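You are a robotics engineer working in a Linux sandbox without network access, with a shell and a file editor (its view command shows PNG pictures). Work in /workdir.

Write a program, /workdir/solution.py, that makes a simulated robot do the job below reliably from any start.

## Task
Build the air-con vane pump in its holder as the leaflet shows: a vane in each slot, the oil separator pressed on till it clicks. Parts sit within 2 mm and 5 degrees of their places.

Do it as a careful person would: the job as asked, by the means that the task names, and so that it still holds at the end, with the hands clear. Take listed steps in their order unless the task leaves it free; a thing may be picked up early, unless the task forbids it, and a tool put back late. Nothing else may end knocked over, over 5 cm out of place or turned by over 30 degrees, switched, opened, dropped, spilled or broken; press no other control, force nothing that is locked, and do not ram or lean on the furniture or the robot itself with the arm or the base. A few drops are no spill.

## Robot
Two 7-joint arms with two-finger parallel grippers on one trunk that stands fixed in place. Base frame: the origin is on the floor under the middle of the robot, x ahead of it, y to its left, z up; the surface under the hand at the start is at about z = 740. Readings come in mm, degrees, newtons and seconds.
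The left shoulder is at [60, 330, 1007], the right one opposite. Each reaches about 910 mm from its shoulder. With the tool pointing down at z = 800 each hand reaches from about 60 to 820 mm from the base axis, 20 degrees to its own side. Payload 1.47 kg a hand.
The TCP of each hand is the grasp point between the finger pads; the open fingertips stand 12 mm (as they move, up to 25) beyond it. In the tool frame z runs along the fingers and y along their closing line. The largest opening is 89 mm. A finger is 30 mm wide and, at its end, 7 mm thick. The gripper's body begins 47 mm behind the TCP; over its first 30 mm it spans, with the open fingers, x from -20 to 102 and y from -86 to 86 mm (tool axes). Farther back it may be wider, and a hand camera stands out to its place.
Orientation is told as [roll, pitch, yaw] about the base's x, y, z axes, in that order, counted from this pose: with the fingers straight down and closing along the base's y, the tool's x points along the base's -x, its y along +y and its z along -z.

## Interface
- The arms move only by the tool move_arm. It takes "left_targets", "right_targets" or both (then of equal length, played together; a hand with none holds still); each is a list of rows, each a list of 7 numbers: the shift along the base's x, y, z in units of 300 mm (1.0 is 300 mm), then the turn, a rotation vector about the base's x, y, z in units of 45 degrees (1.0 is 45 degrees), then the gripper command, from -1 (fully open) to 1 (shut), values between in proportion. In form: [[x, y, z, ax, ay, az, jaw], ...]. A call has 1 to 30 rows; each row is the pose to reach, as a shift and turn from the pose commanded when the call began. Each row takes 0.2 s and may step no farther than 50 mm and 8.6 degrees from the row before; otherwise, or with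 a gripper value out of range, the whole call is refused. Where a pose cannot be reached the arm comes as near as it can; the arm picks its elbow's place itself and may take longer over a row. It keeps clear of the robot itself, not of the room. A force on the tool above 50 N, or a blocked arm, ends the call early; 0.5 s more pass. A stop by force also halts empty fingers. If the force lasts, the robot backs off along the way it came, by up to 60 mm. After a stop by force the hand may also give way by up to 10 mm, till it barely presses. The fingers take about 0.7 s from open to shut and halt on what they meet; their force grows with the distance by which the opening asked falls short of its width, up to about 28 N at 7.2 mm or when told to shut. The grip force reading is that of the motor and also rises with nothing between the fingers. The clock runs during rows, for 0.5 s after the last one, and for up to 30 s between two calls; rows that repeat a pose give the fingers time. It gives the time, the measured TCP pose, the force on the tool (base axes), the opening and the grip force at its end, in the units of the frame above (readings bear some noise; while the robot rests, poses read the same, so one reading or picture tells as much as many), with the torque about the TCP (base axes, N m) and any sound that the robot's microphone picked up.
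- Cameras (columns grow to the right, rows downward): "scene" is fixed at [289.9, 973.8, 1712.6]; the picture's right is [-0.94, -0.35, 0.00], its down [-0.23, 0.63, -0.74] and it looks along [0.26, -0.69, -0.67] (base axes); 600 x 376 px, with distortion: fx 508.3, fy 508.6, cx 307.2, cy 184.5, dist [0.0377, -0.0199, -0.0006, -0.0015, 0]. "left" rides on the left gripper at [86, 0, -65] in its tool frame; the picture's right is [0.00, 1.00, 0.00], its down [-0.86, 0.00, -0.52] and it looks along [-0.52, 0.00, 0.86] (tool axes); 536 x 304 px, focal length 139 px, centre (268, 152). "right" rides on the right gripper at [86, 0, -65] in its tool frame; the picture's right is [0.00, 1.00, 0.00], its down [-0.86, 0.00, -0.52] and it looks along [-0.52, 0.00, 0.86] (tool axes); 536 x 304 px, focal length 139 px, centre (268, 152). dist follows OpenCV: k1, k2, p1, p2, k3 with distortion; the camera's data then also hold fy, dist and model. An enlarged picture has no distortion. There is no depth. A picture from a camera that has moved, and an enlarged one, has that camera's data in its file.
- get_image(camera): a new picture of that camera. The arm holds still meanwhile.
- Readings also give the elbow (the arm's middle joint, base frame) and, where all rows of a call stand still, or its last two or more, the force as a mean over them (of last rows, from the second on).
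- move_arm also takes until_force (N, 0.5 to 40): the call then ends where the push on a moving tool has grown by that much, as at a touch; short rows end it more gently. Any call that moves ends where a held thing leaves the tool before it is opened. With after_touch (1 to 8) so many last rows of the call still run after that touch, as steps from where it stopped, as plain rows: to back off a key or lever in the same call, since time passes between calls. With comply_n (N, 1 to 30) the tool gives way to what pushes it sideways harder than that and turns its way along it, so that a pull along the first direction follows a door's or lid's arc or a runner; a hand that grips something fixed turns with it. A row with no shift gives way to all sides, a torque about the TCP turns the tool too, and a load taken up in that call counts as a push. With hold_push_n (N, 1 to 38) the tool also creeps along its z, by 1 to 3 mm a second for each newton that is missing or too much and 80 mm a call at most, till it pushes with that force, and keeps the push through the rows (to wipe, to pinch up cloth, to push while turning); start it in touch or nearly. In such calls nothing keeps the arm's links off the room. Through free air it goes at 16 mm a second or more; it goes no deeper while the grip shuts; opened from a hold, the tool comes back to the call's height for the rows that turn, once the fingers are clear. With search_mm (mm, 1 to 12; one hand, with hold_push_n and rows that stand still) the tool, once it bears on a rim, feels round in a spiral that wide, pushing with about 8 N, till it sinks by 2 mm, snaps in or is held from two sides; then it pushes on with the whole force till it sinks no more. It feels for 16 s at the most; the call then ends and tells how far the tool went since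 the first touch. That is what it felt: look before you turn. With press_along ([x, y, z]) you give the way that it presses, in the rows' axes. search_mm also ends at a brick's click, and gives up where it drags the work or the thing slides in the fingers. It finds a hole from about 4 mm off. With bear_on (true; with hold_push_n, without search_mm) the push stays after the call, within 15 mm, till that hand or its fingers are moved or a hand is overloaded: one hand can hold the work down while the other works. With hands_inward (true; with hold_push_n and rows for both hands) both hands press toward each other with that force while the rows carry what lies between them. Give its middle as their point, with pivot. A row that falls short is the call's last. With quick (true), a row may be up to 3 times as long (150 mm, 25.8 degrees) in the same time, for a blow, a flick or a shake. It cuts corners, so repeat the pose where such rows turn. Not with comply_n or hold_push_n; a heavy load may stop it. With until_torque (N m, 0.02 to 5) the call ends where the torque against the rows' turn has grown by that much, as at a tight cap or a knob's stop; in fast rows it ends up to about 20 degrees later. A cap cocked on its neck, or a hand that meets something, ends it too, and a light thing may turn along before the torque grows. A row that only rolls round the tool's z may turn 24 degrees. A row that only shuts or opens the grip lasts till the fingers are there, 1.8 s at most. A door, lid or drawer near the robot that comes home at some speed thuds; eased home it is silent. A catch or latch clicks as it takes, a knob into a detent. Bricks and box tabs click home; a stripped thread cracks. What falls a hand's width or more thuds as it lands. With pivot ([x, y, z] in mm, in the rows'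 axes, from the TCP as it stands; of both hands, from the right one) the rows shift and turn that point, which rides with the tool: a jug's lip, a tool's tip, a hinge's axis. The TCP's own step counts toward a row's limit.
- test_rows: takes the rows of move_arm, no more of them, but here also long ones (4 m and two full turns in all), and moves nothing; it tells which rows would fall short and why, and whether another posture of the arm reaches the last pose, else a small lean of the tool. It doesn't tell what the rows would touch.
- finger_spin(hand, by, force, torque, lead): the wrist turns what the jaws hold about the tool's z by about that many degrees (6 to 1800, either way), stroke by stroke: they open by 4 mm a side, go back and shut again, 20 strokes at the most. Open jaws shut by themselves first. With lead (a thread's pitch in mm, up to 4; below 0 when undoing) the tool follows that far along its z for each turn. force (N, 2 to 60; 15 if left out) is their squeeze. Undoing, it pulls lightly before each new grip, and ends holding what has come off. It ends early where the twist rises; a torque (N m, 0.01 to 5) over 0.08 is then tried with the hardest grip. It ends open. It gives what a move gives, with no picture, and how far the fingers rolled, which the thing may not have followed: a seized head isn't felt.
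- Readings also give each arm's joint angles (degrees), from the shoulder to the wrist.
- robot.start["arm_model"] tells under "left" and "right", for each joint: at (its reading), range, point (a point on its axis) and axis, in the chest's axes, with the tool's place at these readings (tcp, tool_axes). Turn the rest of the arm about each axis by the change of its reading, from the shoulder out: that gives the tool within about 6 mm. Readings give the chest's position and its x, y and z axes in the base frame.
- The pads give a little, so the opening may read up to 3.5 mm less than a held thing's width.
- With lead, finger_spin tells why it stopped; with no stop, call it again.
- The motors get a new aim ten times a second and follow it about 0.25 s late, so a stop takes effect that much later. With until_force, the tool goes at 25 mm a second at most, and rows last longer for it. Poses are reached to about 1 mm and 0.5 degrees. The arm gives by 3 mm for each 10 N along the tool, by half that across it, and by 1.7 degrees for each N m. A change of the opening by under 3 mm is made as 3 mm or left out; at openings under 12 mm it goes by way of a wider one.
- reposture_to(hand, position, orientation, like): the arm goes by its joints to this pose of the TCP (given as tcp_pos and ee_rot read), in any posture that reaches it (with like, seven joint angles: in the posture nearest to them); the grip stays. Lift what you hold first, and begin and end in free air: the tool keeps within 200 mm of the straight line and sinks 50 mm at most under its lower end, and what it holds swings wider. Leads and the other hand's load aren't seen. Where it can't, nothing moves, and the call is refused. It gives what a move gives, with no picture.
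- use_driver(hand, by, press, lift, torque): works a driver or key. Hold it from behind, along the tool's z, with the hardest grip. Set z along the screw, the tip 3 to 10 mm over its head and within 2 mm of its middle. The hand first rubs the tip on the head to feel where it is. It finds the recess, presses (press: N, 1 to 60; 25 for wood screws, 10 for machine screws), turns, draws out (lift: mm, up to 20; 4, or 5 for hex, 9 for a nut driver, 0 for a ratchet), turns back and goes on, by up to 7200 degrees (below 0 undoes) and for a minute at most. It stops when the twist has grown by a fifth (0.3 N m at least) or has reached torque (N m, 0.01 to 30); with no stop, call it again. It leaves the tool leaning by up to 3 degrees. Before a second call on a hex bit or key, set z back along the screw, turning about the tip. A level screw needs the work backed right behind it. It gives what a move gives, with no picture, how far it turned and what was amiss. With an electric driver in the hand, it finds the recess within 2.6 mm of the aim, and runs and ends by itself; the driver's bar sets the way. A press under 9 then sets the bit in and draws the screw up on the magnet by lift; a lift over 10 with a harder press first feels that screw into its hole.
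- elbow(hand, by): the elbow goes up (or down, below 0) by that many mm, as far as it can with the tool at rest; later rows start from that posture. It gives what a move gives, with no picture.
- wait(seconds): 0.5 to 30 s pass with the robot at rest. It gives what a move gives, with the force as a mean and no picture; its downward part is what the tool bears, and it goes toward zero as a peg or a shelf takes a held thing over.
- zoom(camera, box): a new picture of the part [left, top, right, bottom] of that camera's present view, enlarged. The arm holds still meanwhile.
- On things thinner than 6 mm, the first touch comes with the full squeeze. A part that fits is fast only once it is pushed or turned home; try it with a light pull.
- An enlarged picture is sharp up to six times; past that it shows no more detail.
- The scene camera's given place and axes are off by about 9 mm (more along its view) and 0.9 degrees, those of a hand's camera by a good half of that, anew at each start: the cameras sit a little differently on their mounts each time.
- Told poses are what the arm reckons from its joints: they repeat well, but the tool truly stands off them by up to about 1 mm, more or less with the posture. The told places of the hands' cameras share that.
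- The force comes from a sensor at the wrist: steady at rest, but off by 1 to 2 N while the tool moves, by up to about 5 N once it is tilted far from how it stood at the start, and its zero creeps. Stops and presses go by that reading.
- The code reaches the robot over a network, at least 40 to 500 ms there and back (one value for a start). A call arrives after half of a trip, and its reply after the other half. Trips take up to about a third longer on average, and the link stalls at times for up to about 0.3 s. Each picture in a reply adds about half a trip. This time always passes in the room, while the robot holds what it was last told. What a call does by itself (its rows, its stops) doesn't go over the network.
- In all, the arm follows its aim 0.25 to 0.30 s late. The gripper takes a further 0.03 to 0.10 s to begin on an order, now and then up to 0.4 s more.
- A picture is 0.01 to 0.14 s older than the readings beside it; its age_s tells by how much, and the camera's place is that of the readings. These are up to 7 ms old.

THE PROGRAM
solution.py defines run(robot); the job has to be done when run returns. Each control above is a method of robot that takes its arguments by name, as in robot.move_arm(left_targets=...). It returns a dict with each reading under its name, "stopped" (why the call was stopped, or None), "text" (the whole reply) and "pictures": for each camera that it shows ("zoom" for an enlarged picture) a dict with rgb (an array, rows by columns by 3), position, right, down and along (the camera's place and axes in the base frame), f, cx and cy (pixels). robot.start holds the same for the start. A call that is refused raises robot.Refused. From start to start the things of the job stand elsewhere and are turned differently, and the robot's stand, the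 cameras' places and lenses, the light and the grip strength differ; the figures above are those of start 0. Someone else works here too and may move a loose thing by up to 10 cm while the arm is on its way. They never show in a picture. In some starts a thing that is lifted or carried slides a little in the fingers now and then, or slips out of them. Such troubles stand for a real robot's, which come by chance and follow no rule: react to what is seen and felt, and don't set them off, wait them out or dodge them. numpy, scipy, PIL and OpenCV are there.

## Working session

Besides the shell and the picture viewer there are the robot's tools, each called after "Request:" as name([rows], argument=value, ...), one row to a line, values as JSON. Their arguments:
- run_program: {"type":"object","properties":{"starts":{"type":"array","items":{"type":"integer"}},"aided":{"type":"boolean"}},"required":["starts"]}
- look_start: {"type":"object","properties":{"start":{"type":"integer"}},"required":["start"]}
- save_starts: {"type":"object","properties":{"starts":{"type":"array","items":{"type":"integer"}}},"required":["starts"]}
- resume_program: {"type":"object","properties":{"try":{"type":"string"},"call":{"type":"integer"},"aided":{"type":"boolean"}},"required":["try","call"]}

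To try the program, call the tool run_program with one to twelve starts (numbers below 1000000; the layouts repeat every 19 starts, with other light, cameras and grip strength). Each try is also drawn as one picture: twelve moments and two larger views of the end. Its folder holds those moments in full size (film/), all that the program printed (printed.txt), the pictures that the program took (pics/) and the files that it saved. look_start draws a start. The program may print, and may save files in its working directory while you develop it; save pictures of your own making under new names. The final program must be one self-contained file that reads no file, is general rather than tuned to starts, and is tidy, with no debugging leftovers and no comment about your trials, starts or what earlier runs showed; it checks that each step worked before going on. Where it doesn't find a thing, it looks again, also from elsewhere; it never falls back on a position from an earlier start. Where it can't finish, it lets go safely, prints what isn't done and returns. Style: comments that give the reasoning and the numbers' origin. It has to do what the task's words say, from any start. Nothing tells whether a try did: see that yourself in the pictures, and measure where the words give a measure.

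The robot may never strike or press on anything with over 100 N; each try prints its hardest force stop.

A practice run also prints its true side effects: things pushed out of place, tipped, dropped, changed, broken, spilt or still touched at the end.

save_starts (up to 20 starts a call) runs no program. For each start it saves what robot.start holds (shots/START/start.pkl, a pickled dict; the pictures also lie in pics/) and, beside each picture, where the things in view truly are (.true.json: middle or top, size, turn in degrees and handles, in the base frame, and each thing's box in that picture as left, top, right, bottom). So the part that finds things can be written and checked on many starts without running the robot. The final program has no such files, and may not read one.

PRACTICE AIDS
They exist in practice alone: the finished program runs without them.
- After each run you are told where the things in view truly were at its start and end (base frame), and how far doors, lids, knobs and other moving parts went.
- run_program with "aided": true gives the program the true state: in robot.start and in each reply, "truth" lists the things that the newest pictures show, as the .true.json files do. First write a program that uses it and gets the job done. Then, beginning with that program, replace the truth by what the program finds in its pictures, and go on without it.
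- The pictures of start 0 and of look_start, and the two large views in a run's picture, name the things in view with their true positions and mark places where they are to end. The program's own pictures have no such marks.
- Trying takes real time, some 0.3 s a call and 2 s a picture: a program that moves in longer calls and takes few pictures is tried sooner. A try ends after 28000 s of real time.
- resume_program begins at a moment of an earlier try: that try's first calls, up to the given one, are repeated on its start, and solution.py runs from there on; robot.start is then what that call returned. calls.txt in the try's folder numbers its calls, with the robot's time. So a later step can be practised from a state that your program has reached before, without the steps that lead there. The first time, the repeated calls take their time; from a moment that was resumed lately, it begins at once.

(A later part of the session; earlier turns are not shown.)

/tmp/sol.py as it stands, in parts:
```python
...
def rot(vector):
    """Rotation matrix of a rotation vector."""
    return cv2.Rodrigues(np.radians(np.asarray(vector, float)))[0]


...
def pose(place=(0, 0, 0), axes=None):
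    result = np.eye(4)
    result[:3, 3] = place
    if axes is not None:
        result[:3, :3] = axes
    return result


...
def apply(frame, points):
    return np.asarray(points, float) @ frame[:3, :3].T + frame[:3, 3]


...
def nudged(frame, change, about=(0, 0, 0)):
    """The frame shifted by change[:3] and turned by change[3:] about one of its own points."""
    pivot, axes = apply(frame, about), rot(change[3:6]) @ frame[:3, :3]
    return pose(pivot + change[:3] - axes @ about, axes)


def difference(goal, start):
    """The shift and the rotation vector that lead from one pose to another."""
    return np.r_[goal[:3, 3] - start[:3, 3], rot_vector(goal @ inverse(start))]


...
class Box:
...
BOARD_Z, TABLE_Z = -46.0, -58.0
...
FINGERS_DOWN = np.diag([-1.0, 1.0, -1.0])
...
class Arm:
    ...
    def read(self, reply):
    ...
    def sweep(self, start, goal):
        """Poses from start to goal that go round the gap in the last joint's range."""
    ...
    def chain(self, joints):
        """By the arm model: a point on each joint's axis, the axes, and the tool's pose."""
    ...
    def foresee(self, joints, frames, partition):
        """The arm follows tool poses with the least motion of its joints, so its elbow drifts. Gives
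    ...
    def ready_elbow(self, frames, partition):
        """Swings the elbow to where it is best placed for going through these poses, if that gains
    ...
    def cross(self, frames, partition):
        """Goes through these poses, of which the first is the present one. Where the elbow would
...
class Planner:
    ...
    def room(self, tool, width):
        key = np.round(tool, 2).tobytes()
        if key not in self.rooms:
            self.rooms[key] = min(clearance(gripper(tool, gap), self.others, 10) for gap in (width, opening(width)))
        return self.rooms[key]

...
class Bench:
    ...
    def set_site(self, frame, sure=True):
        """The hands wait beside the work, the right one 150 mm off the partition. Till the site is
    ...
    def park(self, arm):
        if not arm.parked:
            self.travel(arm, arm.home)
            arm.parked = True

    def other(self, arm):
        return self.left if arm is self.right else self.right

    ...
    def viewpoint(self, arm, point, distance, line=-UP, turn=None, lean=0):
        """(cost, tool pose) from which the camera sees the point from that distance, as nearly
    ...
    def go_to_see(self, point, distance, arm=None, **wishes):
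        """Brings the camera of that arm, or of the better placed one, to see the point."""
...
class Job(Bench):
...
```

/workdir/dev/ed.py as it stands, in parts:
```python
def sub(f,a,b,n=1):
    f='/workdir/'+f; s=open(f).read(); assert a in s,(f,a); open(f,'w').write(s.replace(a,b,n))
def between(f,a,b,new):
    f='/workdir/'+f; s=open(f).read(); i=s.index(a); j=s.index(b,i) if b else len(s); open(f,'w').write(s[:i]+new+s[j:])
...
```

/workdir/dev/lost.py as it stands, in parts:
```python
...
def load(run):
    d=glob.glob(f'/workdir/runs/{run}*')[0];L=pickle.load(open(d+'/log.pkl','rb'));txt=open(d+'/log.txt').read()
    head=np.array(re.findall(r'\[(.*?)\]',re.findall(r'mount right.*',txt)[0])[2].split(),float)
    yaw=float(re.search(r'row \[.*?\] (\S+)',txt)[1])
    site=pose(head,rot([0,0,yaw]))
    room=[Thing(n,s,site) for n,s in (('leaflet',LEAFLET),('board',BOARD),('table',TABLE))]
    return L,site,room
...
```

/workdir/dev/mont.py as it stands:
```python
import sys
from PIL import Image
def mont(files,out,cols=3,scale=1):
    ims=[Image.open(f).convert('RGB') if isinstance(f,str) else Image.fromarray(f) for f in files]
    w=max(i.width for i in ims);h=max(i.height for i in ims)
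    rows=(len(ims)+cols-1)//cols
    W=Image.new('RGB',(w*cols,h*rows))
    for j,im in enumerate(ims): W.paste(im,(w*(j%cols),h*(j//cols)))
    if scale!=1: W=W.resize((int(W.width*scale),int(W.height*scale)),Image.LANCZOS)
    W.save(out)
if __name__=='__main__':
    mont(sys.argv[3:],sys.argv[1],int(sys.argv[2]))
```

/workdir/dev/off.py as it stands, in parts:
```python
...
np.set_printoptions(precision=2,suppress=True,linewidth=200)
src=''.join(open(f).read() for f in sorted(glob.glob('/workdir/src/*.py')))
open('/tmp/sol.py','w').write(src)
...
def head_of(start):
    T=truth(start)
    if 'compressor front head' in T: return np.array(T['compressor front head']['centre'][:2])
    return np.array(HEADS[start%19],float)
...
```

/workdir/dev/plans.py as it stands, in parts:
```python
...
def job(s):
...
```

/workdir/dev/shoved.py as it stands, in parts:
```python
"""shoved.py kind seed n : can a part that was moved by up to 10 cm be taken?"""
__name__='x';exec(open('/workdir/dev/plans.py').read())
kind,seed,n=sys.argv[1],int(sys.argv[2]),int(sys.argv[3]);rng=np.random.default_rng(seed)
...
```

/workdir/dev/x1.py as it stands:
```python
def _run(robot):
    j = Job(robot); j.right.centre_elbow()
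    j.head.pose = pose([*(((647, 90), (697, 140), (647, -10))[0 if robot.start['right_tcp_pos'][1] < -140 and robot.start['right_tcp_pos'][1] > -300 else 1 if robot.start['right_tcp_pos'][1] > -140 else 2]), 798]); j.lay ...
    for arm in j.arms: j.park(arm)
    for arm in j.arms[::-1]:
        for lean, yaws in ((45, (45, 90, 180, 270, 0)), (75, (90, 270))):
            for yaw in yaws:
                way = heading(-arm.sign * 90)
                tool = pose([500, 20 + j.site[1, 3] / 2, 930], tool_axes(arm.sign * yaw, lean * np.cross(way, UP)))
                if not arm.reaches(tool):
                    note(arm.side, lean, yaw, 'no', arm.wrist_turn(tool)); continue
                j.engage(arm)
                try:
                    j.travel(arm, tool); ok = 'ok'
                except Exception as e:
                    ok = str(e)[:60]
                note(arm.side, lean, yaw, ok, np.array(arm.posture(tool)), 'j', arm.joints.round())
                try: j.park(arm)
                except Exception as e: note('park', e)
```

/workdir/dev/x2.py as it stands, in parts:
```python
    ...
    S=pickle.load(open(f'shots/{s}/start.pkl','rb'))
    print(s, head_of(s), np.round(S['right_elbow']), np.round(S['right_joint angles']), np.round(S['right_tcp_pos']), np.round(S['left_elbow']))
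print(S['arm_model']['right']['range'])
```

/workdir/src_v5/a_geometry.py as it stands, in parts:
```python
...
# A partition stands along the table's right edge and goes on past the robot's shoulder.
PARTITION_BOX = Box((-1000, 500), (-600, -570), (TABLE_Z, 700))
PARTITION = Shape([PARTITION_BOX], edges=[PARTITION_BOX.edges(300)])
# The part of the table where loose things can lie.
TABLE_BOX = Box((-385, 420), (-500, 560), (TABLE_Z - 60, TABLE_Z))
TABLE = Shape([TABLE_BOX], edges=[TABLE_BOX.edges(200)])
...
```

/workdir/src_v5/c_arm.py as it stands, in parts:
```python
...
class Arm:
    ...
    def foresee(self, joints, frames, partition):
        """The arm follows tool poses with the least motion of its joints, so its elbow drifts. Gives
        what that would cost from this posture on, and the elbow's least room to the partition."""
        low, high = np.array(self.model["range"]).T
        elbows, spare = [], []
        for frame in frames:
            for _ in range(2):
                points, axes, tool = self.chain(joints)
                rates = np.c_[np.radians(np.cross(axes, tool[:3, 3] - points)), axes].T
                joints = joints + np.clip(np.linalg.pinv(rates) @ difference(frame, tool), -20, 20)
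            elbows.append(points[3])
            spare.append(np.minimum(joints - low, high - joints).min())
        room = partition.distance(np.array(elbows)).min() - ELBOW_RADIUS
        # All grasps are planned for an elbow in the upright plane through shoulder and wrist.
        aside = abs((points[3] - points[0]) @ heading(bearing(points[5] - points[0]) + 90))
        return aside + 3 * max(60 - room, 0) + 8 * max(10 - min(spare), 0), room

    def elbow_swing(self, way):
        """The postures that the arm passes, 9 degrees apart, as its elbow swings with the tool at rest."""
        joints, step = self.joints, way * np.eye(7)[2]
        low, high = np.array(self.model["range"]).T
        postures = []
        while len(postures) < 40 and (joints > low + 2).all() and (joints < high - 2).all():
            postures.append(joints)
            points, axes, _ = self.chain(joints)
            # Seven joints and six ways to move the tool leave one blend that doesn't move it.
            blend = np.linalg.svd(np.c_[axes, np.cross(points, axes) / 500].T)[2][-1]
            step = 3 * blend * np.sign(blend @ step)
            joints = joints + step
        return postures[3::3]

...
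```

```bash
cd /workdir && ls dev; head -40 dev/plans.py; cat > dev/j3.py <<'E'
import glob,re,numpy as np
J=[]
for d in sorted(glob.glob('/workdir/runs/02[5-7]_*')):
    if '123' in d: continue
    rows=[eval('['+l.split(' ',2)[2].replace('] [','],[')+']') for l in open(d+'/joints.txt')][20:]
    j=np.array([r[4] for r in rows]);jl=np.array([r[1] for r in rows])
    print(d[-12:],'j3 R',j[:,2].min(),j[:,2].max(),'L',jl[:,2].min(),jl[:,2].max())
E
python3 dev/j3.py
```

```text
a.png
b.png
base0.py
build.sh
c.png
cal.py
cal2.py
crop.py
dbg.py
dbg0.py
drops.py
drops2.py
e1.py
e2.py
e3.py
e4.py
e5.py
ed.py
edges.py
elb2.py
f_job_old.txt
fing.py
fk.py
geo0.py
holders.py
lean.py
leanfn.py
log.sh
lost.py
m1.py
m2.py
m3.py
meas.py
mm.npy
mont.py
mr.npy
novel.py
novel2.py
novel3.py
off.py
passes.py
plans.py
pv.py
raw.py
rec.py
rec2.py
rotz.py
scenes0.png
scenes1.png
scenes2.png
shoved.py
show.py
slips.py
stress.py
stress_rotor.py
t123.py
t97.py
x1.py
x2.py
x3.py
exec(open('/workdir/dev/off.py').read())
import time
class R:
    def __init__(s,n):
        s.start=pickle.load(open(f'/workdir/shots/{n}/start.pkl','rb'))
N={'oval-bore cylinder':'cylinder','slotted rotor':'rotor','compressor rear plate':'plate','oil separator':'separator'}
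def job(s):
    j=Job(R(s)); j.head.pose=pose([*head_of(s),798]); j.set_site(j.head.pose); T=truth(s)
    for parts, shape, spots, turn in ((j.pins, CUP, PIN_CUPS, 0), (j.vanes, BLOCK, VANE_BLOCKS, 90)):
        for part, spot in zip(parts, spots):
            part.pose = j.site @ pose([*spot, BOARD_Z]) @ spun(turn)
            j.holders[part] = Thing("holder", shape, part.pose)
    j.fixtures = [*j.holders.values(), Thing("stand", STAND, j.site @ pose([*SPARE_STAND, BOARD_Z]))]
    for n,a in N.items():
        if n not in T: continue
        t=T[n];p=getattr(j,a);c=np.array(t['centre'],float)
        z=first_hits(j.room[1:],c+30*UP,-UP)[2]
        p.pose=pose([c[0],c[1],z],rot([0,0,t.get('turn_deg',t.get('yaw',0))+90]))
    for a in j.arms: a.tool=a.home;a.parked=True
    return j
if __name__=='__main__':
  print(truth(0)['slotted rotor'].keys())
  for s in map(int,sys.argv[1:]):
    j=job(s);out=[];t0=time.time()
    for p in j.parts:
        if p.pose is None: out.append('?'); p.pose=j.place_of(p); j.fitted.append(p); continue
        pl=j.planner(p).for_upright(j.goals(p))
        out.append('NONE' if pl is None else f"{pl.arm.side[0]}{180-tilt_of(pl.grasp):.0f}"+(f"e{pl.early}" if pl.early else '')+f"b{min(pl.arm.posture(f@pl.grasp)[2] for f in (p.pose,pl.goal)):.0f}")
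        p.pose=j.place_of(p); j.fitted.append(p)
    print(s,*out,f'{time.time()-t0:.0f}s')
025_start107 j3 R -17 25 L -45 29
025_start108 j3 R -11 34 L -24 26
025_start109 j3 R -23 46 L -29 40
025_start110 j3 R -18 24 L -17 32
025_start111 j3 R -5 38 L -30 16
025_start112 j3 R -9 33 L -28 32
025_start113 j3 R -21 27 L -18 22
025_start114 j3 R -1 32 L -41 36
025_start115 j3 R -24 28 L -37 17
025_start116 j3 R -8 34 L -41 16
025_start117 j3 R -10 23 L -39 15
025_start118 j3 R -5 37 L -38 14
s/026_start1 j3 R -5 25 L -42 8
/026_start11 j3 R -22 19 L -39 3
/026_start12 j3 R -12 20 L -40 23
/026_start14 j3 R -24 21 L -34 4
/026_start15 j3 R 6 31 L -32 2
s/026_start2 j3 R -10 28 L -36 40
s/026_start3 j3 R -19 18 L -24 34
s/026_start9 j3 R 44 156 L -42 -2
027_start119 j3 R -13 35 L -41 23
027_start120 j3 R -33 28 L -38 17
027_start121 j3 R -28 28 L -34 32
027_start122 j3 R -26 48 L -28 44
027_start124 j3 R -40 36 L -46 47
/027_start97 j3 R -13 37 L -37 39
/027_start98 j3 R -30 24 L -33 32
```

```bash
cd /workdir && cat > dev/kin.py <<'E'
"""kinematic stand-in: elbow drift over search rounds"""
exec(open('/workdir/dev/plans.py').read().split("if __name__")[0])
class K:
    class Refused(Exception): pass
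    def __init__(s,n):
        s.start=pickle.load(open(f'/workdir/shots/{n}/start.pkl','rb'));s.state=dict(s.start);s.log=[];s.swings=0
    def put(s,arm,j,tool):
        st=s.state;a=arm.side
        st[a+'_joint angles']=j;st[a+'_tcp_pos']=tool[:3,3];st[a+'_ee_rot']=Rotation.from_matrix(tool[:3,:3]@FINGERS_DOWN).as_euler('xyz',degrees=True)
        st['stopped']=None;st['text']=''
        if a=='right': s.log.append((*arm.chain(j)[0][3],*j))
    def ik(s,arm,j,frame):
        for _ in range(6):
            P,A,t=arm.chain(j);R_=np.c_[np.radians(np.cross(A,t[:3,3]-P)),A].T
            j=j+np.clip(np.linalg.pinv(R_)@difference(frame,t),-20,20)
        return j
    def move_arm(s,left_targets=None,right_targets=None,**k):
        arm=s.job.left if left_targets else s.job.right;j=arm.joints;base=arm.aim
        for r in left_targets or right_targets:
            f=nudged(base,np.r_[np.array(r[:3])*300,np.array(r[3:6])*45]);j=s.ik(arm,j,f);s.put(arm,j,f)
        return s.state
    def reposture_to(s,hand,position,orientation,like):
        arm=getattr(s.job,hand);s.swings+=1;s.put(arm,s.ik(arm,np.array(like),arm.aim),arm.aim);return s.state
    def wait(s,seconds): return s.state
SPOTS=[(70,-150),(70,150),(-120,170),(-120,-170),(140,0),(120,300),(100,-330),(-250,0),(-120,380),(-120,-380),(0,0)]
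if __name__=='__main__':
  for n in map(int,sys.argv[1:]):
    k=K(n);j=Job(k);k.job=j;j.head.pose=pose([*head_of(n),798]);t0=time.time()
    j.set_site(j.head.pose,sure=False);j.park(j.right);first=np.array(k.log);k.log=[]
    j.set_site(j.head.pose);fails=0
    for turn,d,lean in zip((40,130,220,310,175),(170,230,170,200,170),(0,-18,32,0,18)): j.go_to_see(j.head.pose[:3,3],d,j.right,turn=turn,lean=lean)
    for r in range(5):
        for sp in SPOTS:
            try: j.go_to_see(apply(j.site,[*sp,BOARD_Z]),300,turn=190,lean=18)
            except Trouble as t: fails+=1
    L=np.array(k.log);room=L[:,1]-(j.site[1,3]-570)-90
    print(n,head_of(n),'first: elbow y',first[0,1].round(),first[:,1].min().round(),'| room',room.min().round(),L[room.argmin(),3:].round(),'j3',L[:,5].min().round(),L[:,5].max().round(),'swings',k.swings,'fails',fails,f'{time.time()-t0:.0f}s',flush=True)
E
python3 dev/kin.py 9 0 1 2 14 7
```

```text
9 [697. 140.] first: elbow y -337.0 -337.0 | room 62.0 [-25. -20.  34. 140.  18.  40.  -3.] j3 30.0 161.0 swings 39 fails 0 18s
0 [647.  90.] first: elbow y -373.0 -373.0 | room 47.0 [ 13. -23.   2. 143.   4.  51.  -2.] j3 -4.0 25.0 swings 10 fails 0 15s
1 [697.  90.] first: elbow y -373.0 -373.0 | room 54.0 [ -9.  18.  17. 100.  -7.  47.  11.] j3 0.0 163.0 swings 12 fails 0 14s
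2 [597.  90.] first: elbow y -393.0 -393.0 | room 55.0 [ 13. -26.  16. 148.  12.  42.  -8.] j3 3.0 166.0 swings 33 fails 0 17s
14 [597. -10.] first: elbow y -405.0 -405.0 | room 18.0 [-130.   45.  164.  158.  -11.   53.    8.] j3 54.0 176.0 swings 14 fails 0 20s
7 [597. -60.] first: elbow y -469.0 -469.0 | room 80.0 [ 45. -48.  -2. 162.  -2.  48.  -0.] j3 -33.0 36.0 swings 33 fails 0 20s
```

```bash
cd /workdir && cat dev/ed.py && cat > /tmp/e1.py <<'E'
exec(open('/workdir/dev/ed.py').read())
sub(A,'''PARTITION_BOX = Box((-1000, 500), (-600, -570), (TABLE_Z, 700))''','''PARTITION_BOX = Box((-1000, 500), (-1200, -570), (TABLE_Z, 1000))''')
sub(A,'''TABLE_BOX = Box((-385, 420), (-500, 560), (TABLE_Z - 60, TABLE_Z))''','''TABLE_BOX = Box((-385, 420), (-540, 640), (TABLE_Z - 60, TABLE_Z))''')
sub(C,'''        return aside + 3 * max(60 - room, 0) + 8 * max(10 - min(spare), 0), room
''','''        # With the upper arm upright, the first and third joints can wind up against each other.
        wound = max(abs(joints[2]) - 50, 0)
        return aside + 2 * wound + 3 * max(60 - room, 0) + 8 * max(10 - min(spare), 0), room
''')
sub(C,'len(postures) < 40','len(postures) < 64')
E
python3 /tmp/e1.py && python3 dev/kin.py 9 0 1 2 14 7 5 3
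```

```text
def sub(f,a,b,n=1):
    f='/workdir/'+f; s=open(f).read(); assert a in s,(f,a); open(f,'w').write(s.replace(a,b,n))
def between(f,a,b,new):
    f='/workdir/'+f; s=open(f).read(); i=s.index(a); j=s.index(b,i) if b else len(s); open(f,'w').write(s[:i]+new+s[j:])
A,B,C,D,P,F,G=['src/'+n+'.py' for n in 'a_geometry b_vision c_arm d_find e_plan f_bench g_job'.split()]
9 [697. 140.] first: elbow y -345.0 -345.0 | room 15.0 [-41.   1.  51. 119.  -1.  51.  11.] j3 -86.0 127.0 swings 117 fails 0 33s
0 [647.  90.] first: elbow y -373.0 -373.0 | room 47.0 [ 13. -23.   2. 143.   4.  51.  -2.] j3 -4.0 25.0 swings 10 fails 0 17s
1 [697.  90.] first: elbow y -373.0 -373.0 | room 56.0 [ -8.  18.  16. 100.  -7.  47.  11.] j3 -1.0 50.0 swings 9 fails 0 16s
2 [597.  90.] first: elbow y -393.0 -393.0 | room 51.0 [ 13. -27.  13. 148.  11.  45.  -7.] j3 -4.0 50.0 swings 31 fails 0 22s
14 [597. -10.] first: elbow y -405.0 -405.0 | room 59.0 [ 47. -38.   1. 157.   1.  43.   2.] j3 -34.0 48.0 swings 28 fails 0 20s
7 [597. -60.] first: elbow y -469.0 -469.0 | room 80.0 [ 45. -48.  -2. 162.  -2.  48.  -0.] j3 -33.0 36.0 swings 33 fails 0 21s
5 [647. -10.] first: elbow y -408.0 -408.0 | room 82.0 [ 35. -36.  -5. 153.   0.  49.  -4.] j3 -26.0 50.0 swings 27 fails 0 18s
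3 [647.  40.] first: elbow y -383.0 -383.0 | room 79.0 [-26.  27.  55. 101. -25.  65. -34.] j3 -18.0 57.0 swings 14 fails 0 16s
```

```bash
cd /workdir && cat > dev/kin2.py <<'E'
exec(open('/workdir/dev/kin.py').read().split("if __name__=='__main__':\n  for n")[0])
k=K(9);j=Job(k);k.job=j;j.head.pose=pose([696.5,140.7,798.3],rot([0,0,-0.2]));j.set_site(j.head.pose)
for a in j.arms:
    k.put(a,a.joints,a.home)
k.put(j.right,k.ik(j.right,np.array([137,35,-135,140,26,68,-14.]),j.right.home),j.right.home)
for a in j.arms: a.read(k.state);a.aim=a.tool;a.parked=True
k.log=[]
_m=k.move_arm;_r=k.reposture_to
def m(**kw):
    n=len(k.log);r=_m(**kw);L=np.array(k.log[n:]);print('move',len(L),r['right_tcp_pos'],r['right_joint angles'].round(),(L[:,1].min()+429.3-90).round());return r
def rp(**kw):
    r=_r(**kw);print('swing',r['right_joint angles'].round(),np.round(k.log[-1][1]+429.3-90));return r
k.move_arm=m;k.reposture_to=rp
j.go_to_see(apply(j.site,[100,-330,BOARD_Z]),300,turn=190,lean=18)
E
python3 dev/kin2.py; echo old; mkdir -p /tmp/old && sed 's#/workdir/src/#/workdir/src_v5/#' dev/off.py > /tmp/old/off.py && sed 's#/workdir/dev/off.py#/tmp/old/off.py#' dev/plans.py > /tmp/old/plans.py && sed 's#/workdir/dev/plans.py#/tmp/old/plans.py#' dev/kin.py > /tmp/old/kin.py && sed 's#/workdir/dev/kin.py#/tmp/old/kin.py#' dev/kin2.py > /tmp/old/kin2.py && python3 /tmp/old/kin2.py
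```

```text
swing [ 132.   38. -132.  140.   29.   70.  -18.] 151.0
move 11 [ 713.52 -202.64  963.54] [ 51.  37. -54.  87.  38.  55. -10.] 58.0
old
swing [ 132.   38. -132.  140.   29.   70.  -18.] 151.0
move 11 [ 713.52 -202.64  963.54] [ 51.  37. -54.  87.  38.  55. -10.] 58.0
```

```bash
cd /workdir && cat > dev/kin3.py <<'E'
exec(open('/workdir/dev/kin.py').read().split("if __name__=='__main__':\n  for n")[0])
k=K(9);j=Job(k);k.job=j;j.head.pose=pose([696.5,140.7,798.3],rot([0,0,-0.2]));j.set_site(j.head.pose)
for a in j.arms:
    k.put(a,a.joints,a.home)
J=np.array([115,-3,-104,120,-3,51,12.]);t=j.right.chain(J)[2];print(t[:3,3])
k.put(j.right,J,t)
for a in j.arms: a.read(k.state);a.aim=a.tool;a.parked=a is j.left
k.log=[]
_m=k.move_arm;_r=k.reposture_to
def m(**kw):
    n=len(k.log);r=_m(**kw);L=np.array(k.log[n:]);print('move',len(L),r['right_tcp_pos'],r['right_joint angles'].round(),(L[:,1].min()+429.3-90).round());return r
def rp(**kw):
    r=_r(**kw);print('swing',r['right_joint angles'].round(),np.round(k.log[-1][1]+429.3-90));return r
k.move_arm=m;k.reposture_to=rp
goal=j.viewpoint(j.right,apply(j.site,[100,-330,BOARD_Z]),300,turn=190,lean=18)[1]
frames=[t]+j.right.sweep(t,goal)[2:]
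print(j.right.foresee(np.array([141,-1,-131,120,-1,51,10.]),frames,j.partition))
j.right.cross(frames,j.partition)
E
python3 dev/kin3.py; echo old;  sed 's#/workdir/dev/kin.py#/tmp/old/kin.py#' dev/kin3.py > /tmp/old/kin3.py && python3 /tmp/old/kin3.py
```

```text
[ 552.78 -239.43  957.39]
(np.float64(531.1305256630792), np.float64(-36.94441168542107))
swing [ 121.   -2. -110.  120.   -2.   51.   11.] 10.0
swing [ 140.   -1. -130.  120.   -0.   51.   10.] 15.0
swing [ 159.   -1. -149.  120.    0.   51.   10.] 17.0
move 3 [ 672.36 -212.07  961.96] [ 164.  -22. -149.   98.  -15.   48.   20.] -6.0
move 3 [ 713.52 -202.64  963.54] [ 167.  -29. -150.   89.  -19.   49.   22.] -6.0
old
[ 552.78 -239.43  957.39]
(np.float64(360.712701036485), np.float64(-36.94441168542107))
swing [ 127.   -2. -117.  120.   -1.   51.   11.] 12.0
swing [ 146.   -1. -136.  120.   -0.   51.   10.] 16.0
swing [ 165.   -1. -155.  120.    0.   51.   10.] 18.0
move 3 [ 672.36 -212.07  961.96] [ 169.  -21. -155.   98.  -12.   48.   18.] 3.0
move 3 [ 713.52 -202.64  963.54] [ 172.  -28. -156.   89.  -15.   48.   20.] 3.0
```

Request:
save_starts(starts=[19,20,21,22,23,24,25,26,27,28,29,30,31,32,33,34,35,36,37,109])

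```text
shots/19: start.pkl, pics/000_scene.true.json, pics/000_right.true.json, pics/000_left.true.json
shots/20: start.pkl, pics/000_scene.true.json, pics/000_right.true.json, pics/000_left.true.json
shots/21: start.pkl, pics/000_scene.true.json, pics/000_right.true.json, pics/000_left.true.json
shots/22: start.pkl, pics/000_scene.true.json, pics/000_right.true.json, pics/000_left.true.json
shots/23: start.pkl, pics/000_scene.true.json, pics/000_right.true.json, pics/000_left.true.json
shots/24: start.pkl, pics/000_scene.true.json, pics/000_right.true.json, pics/000_left.true.json
shots/25: start.pkl, pics/000_scene.true.json, pics/000_right.true.json, pics/000_left.true.json
shots/26: start.pkl, pics/000_scene.true.json, pics/000_right.true.json, pics/000_left.true.json
shots/27: start.pkl, pics/000_scene.true.json, pics/000_right.true.json, pics/000_left.true.json
shots/28: start.pkl, pics/000_scene.true.json, pics/000_right.true.json, pics/000_left.true.json
shots/29: start.pkl, pics/000_scene.true.json, pics/000_right.true.json, pics/000_left.true.json
shots/30: start.pkl, pics/000_scene.true.json, pics/000_right.true.json, pics/000_left.true.json
shots/31: start.pkl, pics/000_scene.true.json, pics/000_right.true.json, pics/000_left.true.json
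shots/32: start.pkl, pics/000_scene.true.json, pics/000_right.true.json, pics/000_left.true.json
shots/33: start.pkl, pics/000_scene.true.json, pics/000_right.true.json, pics/000_left.true.json
shots/34: start.pkl, pics/000_scene.true.json, pics/000_right.true.json, pics/000_left.true.json
shots/35: start.pkl, pics/000_scene.true.json, pics/000_right.true.json, pics/000_left.true.json
shots/36: start.pkl, pics/000_scene.true.json, pics/000_right.true.json, pics/000_left.true.json
shots/37: start.pkl, pics/000_scene.true.json, pics/000_right.true.json, pics/000_left.true.json
shots/109: start.pkl, pics/000_scene.true.json, pics/000_right.true.json, pics/000_left.true.json
```

```bash
cd /workdir && cat > /tmp/e2.py <<'E'
exec(open('/workdir/dev/ed.py').read())
between(C,'    def cross(self, frames, partition):','    # The fingers','''    def cross(self, frames, partition):
        """Goes through these poses, of which the first is the present one. Where the elbow would
        come near the partition on the way, it stops halfway and swings it in once more; where it
        would still run into it, the arm stays."""
        self.ready_elbow(frames, partition)
        present, room = (self.foresee(self.joints, way, partition)[1] for way in (frames[:1], frames))
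        if room < 25 and len(frames) > 4:
            half = len(frames) // 2
            return self.cross(frames[:half + 1], partition) and self.cross(frames[half:], partition)
        return room > min(present, 0) - 10 and self.play(frames)

''')
E
python3 /tmp/e2.py; cat > dev/kin4.py <<'E'
exec(open('/workdir/dev/kin.py').read().split("if __name__=='__main__':\n  for n")[0])
for n in sorted(int(d.split('/')[-1]) for d in glob.glob('/workdir/shots/*')):
    k=K(n);j=Job(k);k.job=j;j.head.pose=pose([*head_of(n),798]);j.set_site(j.head.pose,sure=False)
    worst=[]
    _p=j.right.play
    def play(frames,**o):
        if len(frames): worst.append(j.right.foresee(j.right.joints,frames,j.partition)[1]-min(j.right.foresee(j.right.joints,frames[:1],j.partition)[1],0))
        return _p(frames,**o)
    j.right.play=play
    e0=j.right.chain(j.right.joints)[0][3][1]
    try: j.park(j.right);ok='ok'
    except Trouble as t: ok=str(t)
    L=np.array(k.log)
    print(n,ok,'elbow',e0.round(),'min',L[:,1].min().round(),'true partition',head_of(n)[1]-570,'margin',np.round(min(worst)),'swings',k.swings,L[-1,3:].round())
E
python3 dev/kin4.py
```

```text
0 ok elbow -403.0 min -373.0 true partition -480.0 margin 57.0 swings 7 [-37. -32.  39. 141.  22.  67. -11.]
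1 ok elbow -382.0 min -373.0 true partition -480.0 margin 56.0 swings 4 [-56. -44.  53. 139.  35.  74. -23.]
2 ok elbow -414.0 min -393.0 true partition -480.0 margin 59.0 swings 4 [-60. -48.  55. 139.  39.  77. -26.]
3 ok elbow -417.0 min -383.0 true partition -530.0 margin 59.0 swings 7 [-38. -32.  40. 141.  22.  67. -11.]
4 ok elbow -409.0 min -387.0 true partition -480.0 margin 61.0 swings 4 [-60. -48.  55. 139.  39.  77. -26.]
5 ok elbow -420.0 min -408.0 true partition -580.0 margin 48.0 swings 4 [-56. -44.  53. 139.  35.  74. -23.]
6 ok elbow -381.0 min -373.0 true partition -480.0 margin 56.0 swings 4 [-56. -44.  53. 139.  36.  74. -23.]
7 ok elbow -503.0 min -469.0 true partition -630.0 margin 10.0 swings 6 [-38. -33.  41. 141.  23.  67. -12.]
8 ok elbow -500.0 min -484.0 true partition -630.0 margin 0.0 swings 6 [-34. -31.  37. 141.  20.  66.  -9.]
9 ok elbow -359.0 min -345.0 true partition -430.0 margin 50.0 swings 3 [-52. -41.  51. 140.  32.  72. -20.]
10 ok elbow -429.0 min -403.0 true partition -530.0 margin 40.0 swings 5 [-43. -35.  45. 140.  26.  68. -14.]
11 ok elbow -447.0 min -432.0 true partition -530.0 margin 31.0 swings 5 [-38. -33.  41. 141.  22.  67. -11.]
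12 ok elbow -458.0 min -415.0 true partition -530.0 margin 22.0 swings 6 [-37. -32.  40. 141.  22.  67. -11.]
13 ok elbow -416.0 min -382.0 true partition -480.0 margin 61.0 swings 7 [-40. -33.  42. 141.  24.  67. -12.]
14 ok elbow -429.0 min -405.0 true partition -580.0 margin 50.0 swings 4 [-57. -45.  54. 139.  36.  75. -24.]
15 ok elbow -234.0 min -270.0 true partition -580.0 margin 70.0 swings 0 [-23. -28.  28. 141.  14.  64.  -4.]
16 ok elbow -376.0 min -353.0 true partition -480.0 margin 41.0 swings 3 [-47. -37.  48. 140.  29.  70. -17.]
17 ok elbow -381.0 min -373.0 true partition -480.0 margin 57.0 swings 4 [-57. -45.  54. 139.  36.  75. -24.]
18 ok elbow -457.0 min -443.0 true partition -630.0 margin 37.0 swings 4 [-54. -43.  52. 139.  34.  73. -22.]
19 ok elbow -401.0 min -379.0 true partition -480.0 margin 21.0 swings 5 [-35. -31.  38. 141.  21.  66. -10.]
20 ok elbow -384.0 min -375.0 true partition -480.0 margin 42.0 swings 4 [-46. -37.  46. 140.  27.  69. -16.]
21 ok elbow -390.0 min -361.0 true partition -480.0 margin 32.0 swings 3 [-38. -33.  41. 141.  22.  67. -11.]
22 ok elbow -418.0 min -396.0 true partition -530.0 margin 53.0 swings 4 [-58. -46.  54. 139.  37.  75. -24.]
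23 ok elbow -407.0 min -396.0 true partition -480.0 margin 51.0 swings 4 [-56. -44.  53. 139.  36.  74. -23.]
24 ok elbow -513.0 min -480.0 true partition -580.0 margin 6.0 swings 8 [-36. -32.  39. 141.  21.  66. -10.]
25 ok elbow -334.0 min -323.0 true partition -480.0 margin 28.0 swings 2 [-23. -28.  28. 141.  14.  64.  -4.]
26 ok elbow -526.0 min -473.0 true partition -630.0 margin 0.0 swings 7 [-39. -33.  41. 141.  23.  67. -12.]
27 ok elbow -489.0 min -473.0 true partition -630.0 margin 0.0 swings 7 [-41. -34.  43. 141.  24.  68. -13.]
28 ok elbow -363.0 min -347.0 true partition -430.0 margin 50.0 swings 3 [-53. -42.  52. 140.  33.  73. -21.]
29 ok elbow -455.0 min -410.0 true partition -530.0 margin 5.0 swings 6 [-37. -32.  40. 141.  22.  67. -11.]
30 ok elbow -456.0 min -440.0 true partition -530.0 margin 30.0 swings 5 [-38. -33.  41. 141.  23.  67. -11.]
31 ok elbow -449.0 min -434.0 true partition -530.0 margin 29.0 swings 5 [-37. -32.  40. 141.  22.  67. -11.]
32 ok elbow -402.0 min -377.0 true partition -480.0 margin 45.0 swings 3 [-55. -43.  53. 139.  34.  74. -22.]
33 ok elbow -467.0 min -436.0 true partition -580.0 margin 10.0 swings 7 [-38. -33.  41. 141.  23.  67. -12.]
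34 ok elbow -534.0 min -518.0 true partition -580.0 margin 0.0 swings 8 [-40. -34.  42. 141.  24.  67. -13.]
35 ok elbow -376.0 min -353.0 true partition -480.0 margin 41.0 swings 3 [-47. -38.  48. 140.  29.  70. -17.]
36 ok elbow -345.0 min -333.0 true partition -480.0 margin 26.0 swings 2 [-29. -29.  33. 141.  17.  65.  -7.]
37 ok elbow -497.0 min -463.0 true partition -630.0 margin 13.0 swings 6 [-39. -33.  41. 141.  23.  67. -12.]
109 ok elbow -456.0 min -391.0 true partition -580.0 margin 0.0 swings 10 [-47. -37.  47. 140.  28.  70. -17.]
```

```bash
cd /workdir && grep -E "DROP|TROUBLE|patch|measure vane|plan vane" runs/027_start97/log.txt | sed -n '/DROP vane/,$p' | cut -c1-170 | head -70
```

```text
[837s c520 v80] DROP vane 3 0.45 [-30.67 -80.38  68.67]
[841s c523 v80] TROUBLE the vane 3 has slipped out of the fingers
[850s c528 v81] measure vane 3 [546.82 -85.77 752.11] [-1.39  1.27 90.  ] 0.47
[860s c533 v82] patch [614.46  90.5  838.25] 16 (0.78 [598.17  70.38 852.49] 7.75 ['vane 3'])
[893s c536 v83] measure vane 3 [598.65  67.38 834.28] [-0.   0.  90.5] 0.61
[893s c536 v83] plan vane 3 left [-7.5   0.   48.75] 0.00 16 4
[905s c539 v84] measure vane 3 [596.1   70.42 834.29] [ 0.   -0.   89.56] 0.49
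[905s c539 v84] TROUBLE the vane 3 isn't where it was
[915s c544 v85] measure vane 3 [546.58 -85.66 752.15] [ 0.34 -0.21 90.15] 0.20
[924s c548 v86] patch [614.46  90.5  838.25] 16 (0.86 [609.26 105.91 852.78] 6.81 ['vane 3'])
[958s c551 v87] measure vane 3 [607.7  107.6  834.94] [ 1.79  8.53 36.36] 0.69
[958s c551 v87] plan vane 3 left [10.5   0.   48.75] 0.00 16 4
[968s c554 v88] measure vane 3 [605.71 103.21 835.34] [-1.79  8.04 44.02] 0.50
[968s c554 v88] TROUBLE the vane 3 has moved
[974s c558 v89] measure vane 3 [597.96 102.05 834.95] [-5.23  6.01 46.  ] 0.44
[974s c558 v89] TROUBLE the vane 3 isn't where it was
[986s c563 v90] measure vane 3 [546.91 -85.52 752.17] [ 0.28 -0.12 90.27] 0.18
[995s c567 v91] patch [614.46  90.5  838.25] 16 (0.86 [593.22  73.2  852.41] 8.56 ['vane 3'])
[1028s c570 v92] measure vane 3 [595.29  72.47 834.97] [ -6.5  -10.76  88.59] 0.80
[1028s c570 v92] plan vane 3 right [-7.5   0.   48.75] 0.00 16 4
[1045s c574 v93] measure vane 3 [597.42  68.83 830.17] [-5.28 -9.69 90.92] 0.51
[1045s c574 v93] TROUBLE the vane 3 has moved
[1057s c579 v94] measure vane 3 [593.9   72.83 834.91] [-3.61 -8.92 81.37] 0.53
[1057s c579 v94] plan vane 3 left [-7.5   0.   48.75] 0.00 16 4
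[1070s c585 v95] measure vane 3 [596.5   67.49 834.44] [ -6.56 -11.36  86.71] 0.58
[1070s c585 v95] TROUBLE the vane 3 has moved
[1081s c590 v96] measure vane 3 [607.54  76.8  834.99] [-10.77 -13.42  90.71] 0.44
[1081s c590 v96] TROUBLE the vane 3 isn't where it was
[1087s c594 v97] measure vane 3 [546.76 -85.8  752.21] [ 0.33 -0.11 90.12] 0.15
[1096s c598 v98] patch [614.46  90.5  838.25] 16 (0.74 [592.16 117.62 852.05] 0.00 ['vane 3'])
[1130s c601 v99] measure vane 3 [592.02 119.17 834.05] [ -0.   -0.  175.8] 0.53
[1130s c601 v99] plan vane 3 left [ 9.    0.   48.75] 0.00 16 4
[1138s c604 v100] measure vane 3 [601.9  117.77 833.96] [   0.      0.   -179.95] 0.60
[1138s c604 v100] TROUBLE the vane 3 has moved
[1144s c608 v101] measure vane 3 [593.9  107.75 834.31] [  -0.      0.   -179.54] 0.40
[1144s c608 v101] TROUBLE the vane 3 isn't where it was
[1154s c613 v102] measure vane 3 [546.96 -85.57 752.2 ] [ 0.25 -0.13 90.05] 0.16
[1162s c617 v103] patch [614.46  90.5  838.25] 16 (0.80 [598.86  66.28 852.65] 9.03 ['vane 3'])
[1196s c620 v104] measure vane 3 [593.81  63.66 834.57] [ -9.09   6.84 -13.32] 0.54
[1196s c620 v104] plan vane 3 right [-11.32   0.    51.93] 16.00 24 4
[1214s c624 v105] measure vane 3 [597.27  61.75 835.34] [-10.65   9.19 -13.92] 0.57
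[1225s c633 v105] TROUBLE the fingers didn't shut on the vane 3
[1232s c638 v106] measure vane 3 [546.66 -86.56 752.25] [-0.38  0.43 90.1 ] 0.25
[1240s c642 v107] patch [614.46  90.5  838.25] 16 (0.85 [596.94  75.41 852.03] 0.00 ['vane 3'])
[1274s c645 v108] measure vane 3 [594.42  79.99 834.24] [ 0.    0.   95.77] 0.59
[1274s c645 v108] plan vane 3 right [-9.    0.   48.75] 0.00 16 4
[1288s c649 v109] measure vane 3 [595.7   71.48 834.3 ] [-0.    0.   95.06] 0.55
[1288s c649 v109] TROUBLE the vane 3 has moved
[1299s c654 v110] measure vane 3 [596.28  72.28 834.29] [ -0.    -0.   102.43] 0.53
[1299s c654 v110] plan vane 3 left [-11.32   0.    51.93] 16.00 24 4
[1310s c657 v111] measure vane 3 [596.72  66.98 834.27] [ -0.     0.   102.67] 0.43
[1310s c657 v111] TROUBLE the vane 3 isn't where it was
```

```bash
cd /workdir && python3 dev/show.py 027_start97 82 83 86 87 91 92 98 103 107 c3
```

```text
(no output)
```

View /workdir/dev/a.png

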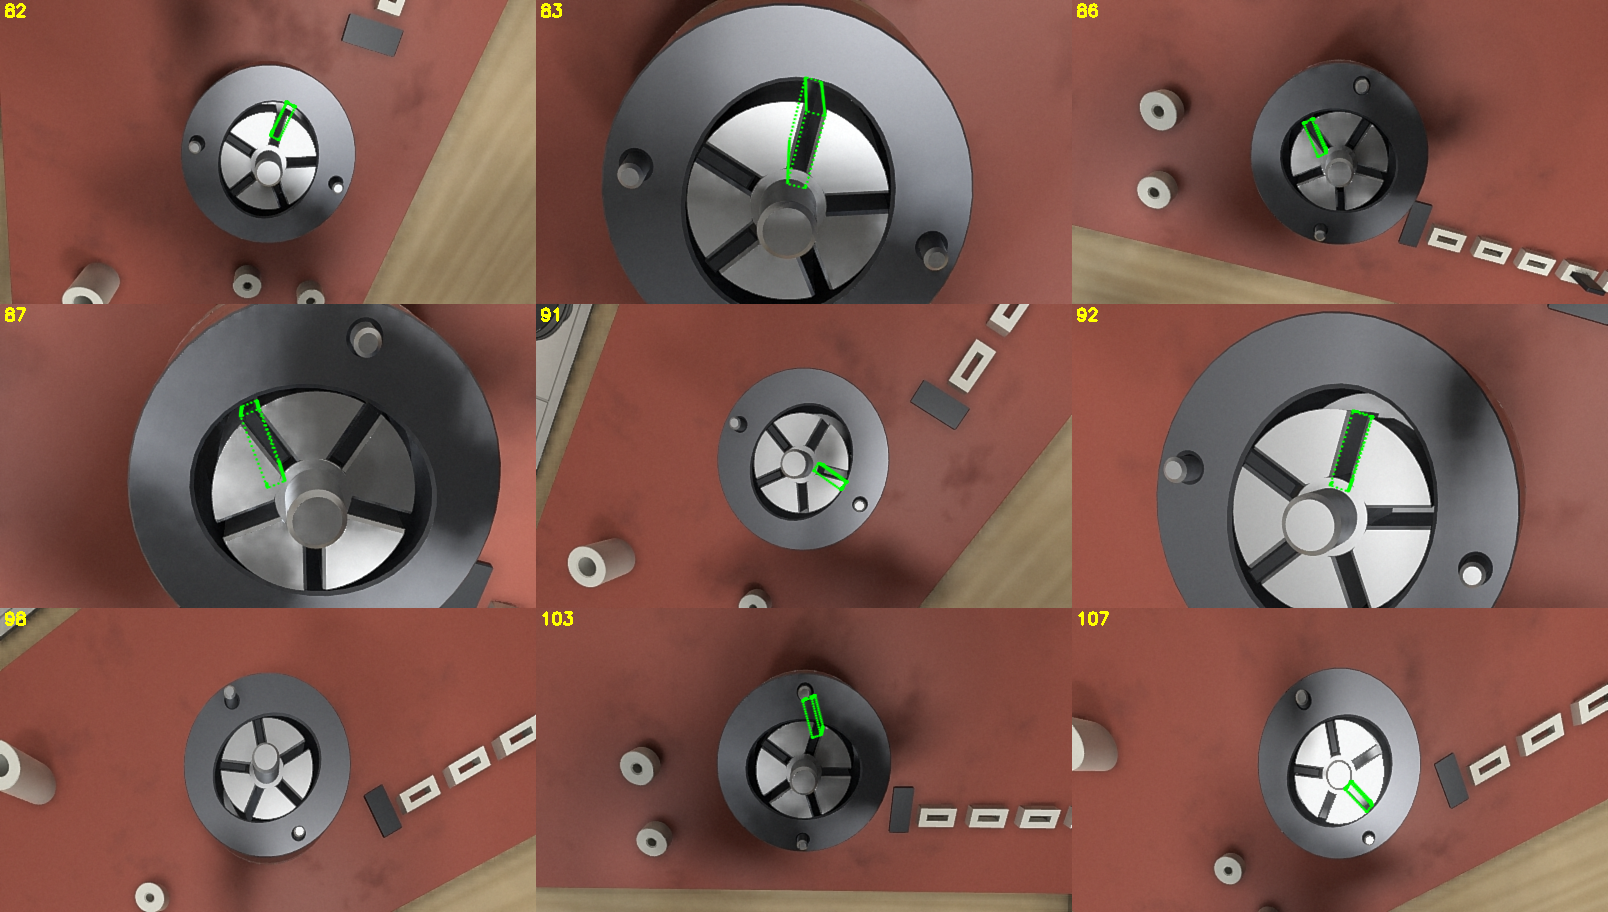

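```bash
cd /workdir && grep -E "patch .*vane" runs/02[2-7]*/log.txt | awk '{ if ($0 ~ /\(0\.[4-9]|\(1\./) print }' | sed 's#runs/##; s#/log.txt##' | cut -c1-150
```

```text
022_start102:[748s c461 v86] patch [615.1  -61.26 838.54] 16 (0.94 [569.42 -65.87 836.6 ] 90.00 ['vane 2'])
022_start102:[960s c570 v99] patch [ 520.16 -134.72  780.  ] 1 (0.98 [ 520.1  -133.03  769.63] 0.00 ['vane 3'])
022_start102:[1004s c597 v104] patch [508.31 -94.46 780.  ] 1 (0.99 [508.8  -92.79 769.64] 0.00 ['vane 3'])
022_start102:[1298s c758 v139] patch [615.15 -61.27 838.67] 16 (0.89 [604.89 -94.16 852.19] 0.00 ['vane 5'])
022_start105:[906s c534 v98] patch [664.61  40.61 838.16] 16 (0.92 [630.57  15.31 836.36] 90.00 ['vane 1'])
022_start105:[1075s c616 v109] patch [631.3  -84.91 780.  ] 1 (0.98 [635.3  -88.64 753.92] 90.00 ['vane 2'])
022_start106:[744s c444 v87] patch [ 710.86 -281.58  780.  ] 1 (0.53 [ 714.49 -273.04  746.96] 90.00 ['vane 1'])
022_start106:[841s c503 v109] patch [ 708.75 -282.79  780.  ] 1 (0.49 [ 709.78 -276.64  746.96] 90.00 ['vane 1'])
022_start106:[888s c528 v119] patch [ 660.59 -296.96  780.  ] 1 (0.46 [ 668.03 -289.89  759.1 ] 90.00 ['vane 1'])
022_start106:[910s c541 v124] patch [665.35  40.46 837.62] 16 (0.80 [669.94  39.69 835.58] 90.00 ['vane 1'])
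022_start106:[1209s c700 v153] patch [ 711.52 -280.82  780.  ] 1 (0.49 [ 710.56 -277.2   762.24] 90.00 ['vane 2'])
022_start106:[1293s c746 v171] patch [665.89  39.13 837.82] 16 (0.93 [652.82   9.93 835.74] 90.00 ['vane 2'])
022_start88:[828s c481 v79] patch [ 567.85 -197.28  780.  ] 1 (0.97 [ 572.96 -197.18  753.9 ] 90.00 ['vane 4'])
022_start88:[984s c564 v90] patch [535.2   11.24 780.  ] 1 (0.88 [533.67  10.29 753.88] 90.00 ['vane 5'])
022_start96:[728s c485 v80] patch [603.14 -34.49 780.  ] 1 (0.97 [600.51 -41.52 759.26] 90.00 ['vane 4'])
022_start96:[867s c565 v91] patch [682.39 -17.75 780.  ] 1 (0.94 [684.78 -22.52 759.27] 90.00 ['vane 5'])
022_start99:[633s c420 v72] patch [622.44 -73.07 780.  ] 1 (0.92 [623.3  -68.77 753.8 ] 90.00 ['vane 3'])
022_start99:[853s c544 v87] patch [679.38  21.21 780.  ] 1 (0.86 [681.56  26.12 759.27] 90.00 ['vane 4'])
025_start107:[793s c513 v79] patch [ 565.69 -214.16  780.  ] 1 (0.95 [ 566.   -212.4   760.44] 73.63 ['vane 5'])
025_start109:[606s c371 v59] patch [ 565.82 -207.55  780.  ] 1 (0.93 [ 565.59 -215.22  759.2 ] 90.00 ['vane 2'])
025_start109:[693s c415 v66] patch [437.28  52.37 780.  ] 1 (0.89 [442.56  54.   741.75] 90.00 ['vane 2'])
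027_start119:[858s c465 v79] patch [664.99  -9.46 837.78] 16 (0.82 [632.23  -5.54 851.76] 0.00 ['vane 2'])
027_start119:[928s c488 v83] patch [664.99  -9.46 837.78] 16 (0.97 [633.24  -6.17 851.77] 0.00 ['vane 2'])
027_start119:[1247s c671 v109] patch [ 605.  -255.9  780. ] 1 (0.92 [ 601.16 -251.26  779.68] 0.00 ['vane 5'])
027_start120:[702s c398 v73] patch [615.63  90.71 837.66] 16 (0.89 [614.29  79.06 851.43] 0.00 ['vane 1'])
027_start120:[982s c556 v92] patch [ 561.05 -134.48  780.  ] 1 (0.92 [ 563.3  -135.85  754.43] 90.00 ['vane 4'])
027_start121:[710s c426 v69] patch [ 563.15 -160.51  780.  ] 1 (0.82 [ 564.16 -159.18  769.52] 0.00 ['vane 3'])
027_start121:[892s c544 v83] patch [ 523.27 -311.01  780.  ] 1 (0.91 [ 526.33 -312.31  754.56] 90.00 ['vane 5'])
027_start121:[1014s c596 v92] patch [ 517.98 -296.08  780.  ] 1 (0.94 [ 522.29 -292.29  753.86] 90.00 ['vane 5'])
027_start122:[740s c466 v74] patch [ 622.88 -177.2   780.  ] 1 (0.79 [ 623.44 -176.45  769.58] 0.00 ['vane 4'])
027_start122:[837s c526 v81] patch [664.95 -59.73 837.63] 16 (0.95 [665.96 -69.29 851.36] 9.01 ['vane 5'])
027_start122:[911s c550 v85] patch [664.95 -59.73 837.63] 16 (0.74 [651.51 -34.48 851.1 ] 0.00 ['vane 5'])
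027_start122:[956s c560 v88] patch [664.95 -59.73 837.63] 16 (0.96 [ 638.04 -136.07  753.93] 90.00 ['vane 5'])
027_start122:[1070s c602 v94] patch [ 647.67 -181.67  780.  ] 1 (0.94 [ 651.66 -179.17  753.94] 90.00 ['vane 5'])
027_start122:[1104s c625 v99] patch [ 642.69 -178.37  780.  ] 1 (0.93 [ 645.48 -175.27  753.93] 90.00 ['vane 5'])
027_start122:[1143s c648 v104] patch [ 636.79 -173.85  780.  ] 1 (0.90 [ 639.73 -170.48  753.94] 90.00 ['vane 5'])
027_start122:[1227s c693 v111] patch [ 404.8  -106.53  780.  ] 1 (0.95 [ 400.56 -107.7   741.97] 90.00 ['vane 5'])
027_start122:[1285s c719 v116] patch [465.07 -19.25 780.  ] 1 (0.92 [463.39 -16.55 741.97] 90.00 ['vane 5'])
027_start124:[743s c460 v70] patch [665.53  40.5  838.25] 16 (0.95 [644.05  20.79 841.73] 90.00 ['vane 2'])
027_start124:[914s c542 v80] patch [665.22  40.04 838.26] 16 (0.95 [645.99  16.59 836.29] 90.00 ['vane 3'])
027_start124:[1062s c608 v89] patch [470.    41.26 780.  ] 1 (0.94 [476.93  39.18 742.  ] 90.00 ['vane 3'])
027_start124:[1109s c633 v94] patch [471.54  46.51 780.  ] 1 (0.95 [476.59  45.67 741.96] 90.00 ['vane 3'])
027_start97:[860s c533 v82] patch [614.46  90.5  838.25] 16 (0.78 [598.17  70.38 852.49] 7.75 ['vane 3'])
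027_start97:[924s c548 v86] patch [614.46  90.5  838.25] 16 (0.86 [609.26 105.91 852.78] 6.81 ['vane 3'])
027_start97:[995s c567 v91] patch [614.46  90.5  838.25] 16 (0.86 [593.22  73.2  852.41] 8.56 ['vane 3'])
027_start97:[1096s c598 v98] patch [614.46  90.5  838.25] 16 (0.74 [592.16 117.62 852.05] 0.00 ['vane 3'])
027_start97:[1162s c617 v103] patch [614.46  90.5  838.25] 16 (0.80 [598.86  66.28 852.65] 9.03 ['vane 3'])
027_start97:[1240s c642 v107] patch [614.46  90.5  838.25] 16 (0.85 [596.94  75.41 852.03] 0.00 ['vane 3'])
027_start98:[1203s c676 v113] patch [ 612.12 -131.32  780.  ] 1 (0.85 [ 614.58 -129.71  760.26] 90.00 ['vane 4'])
027_start98:[1246s c699 v118] patch [ 614.92 -149.06  780.  ] 1 (0.96 [ 617.9  -149.62  753.31] 90.00 ['vane 4'])
027_start98:[1435s c800 v131] patch [631.92 -47.29 780.  ] 1 (0.72 [634.11 -45.86 768.98] 0.00 ['vane 5'])
```

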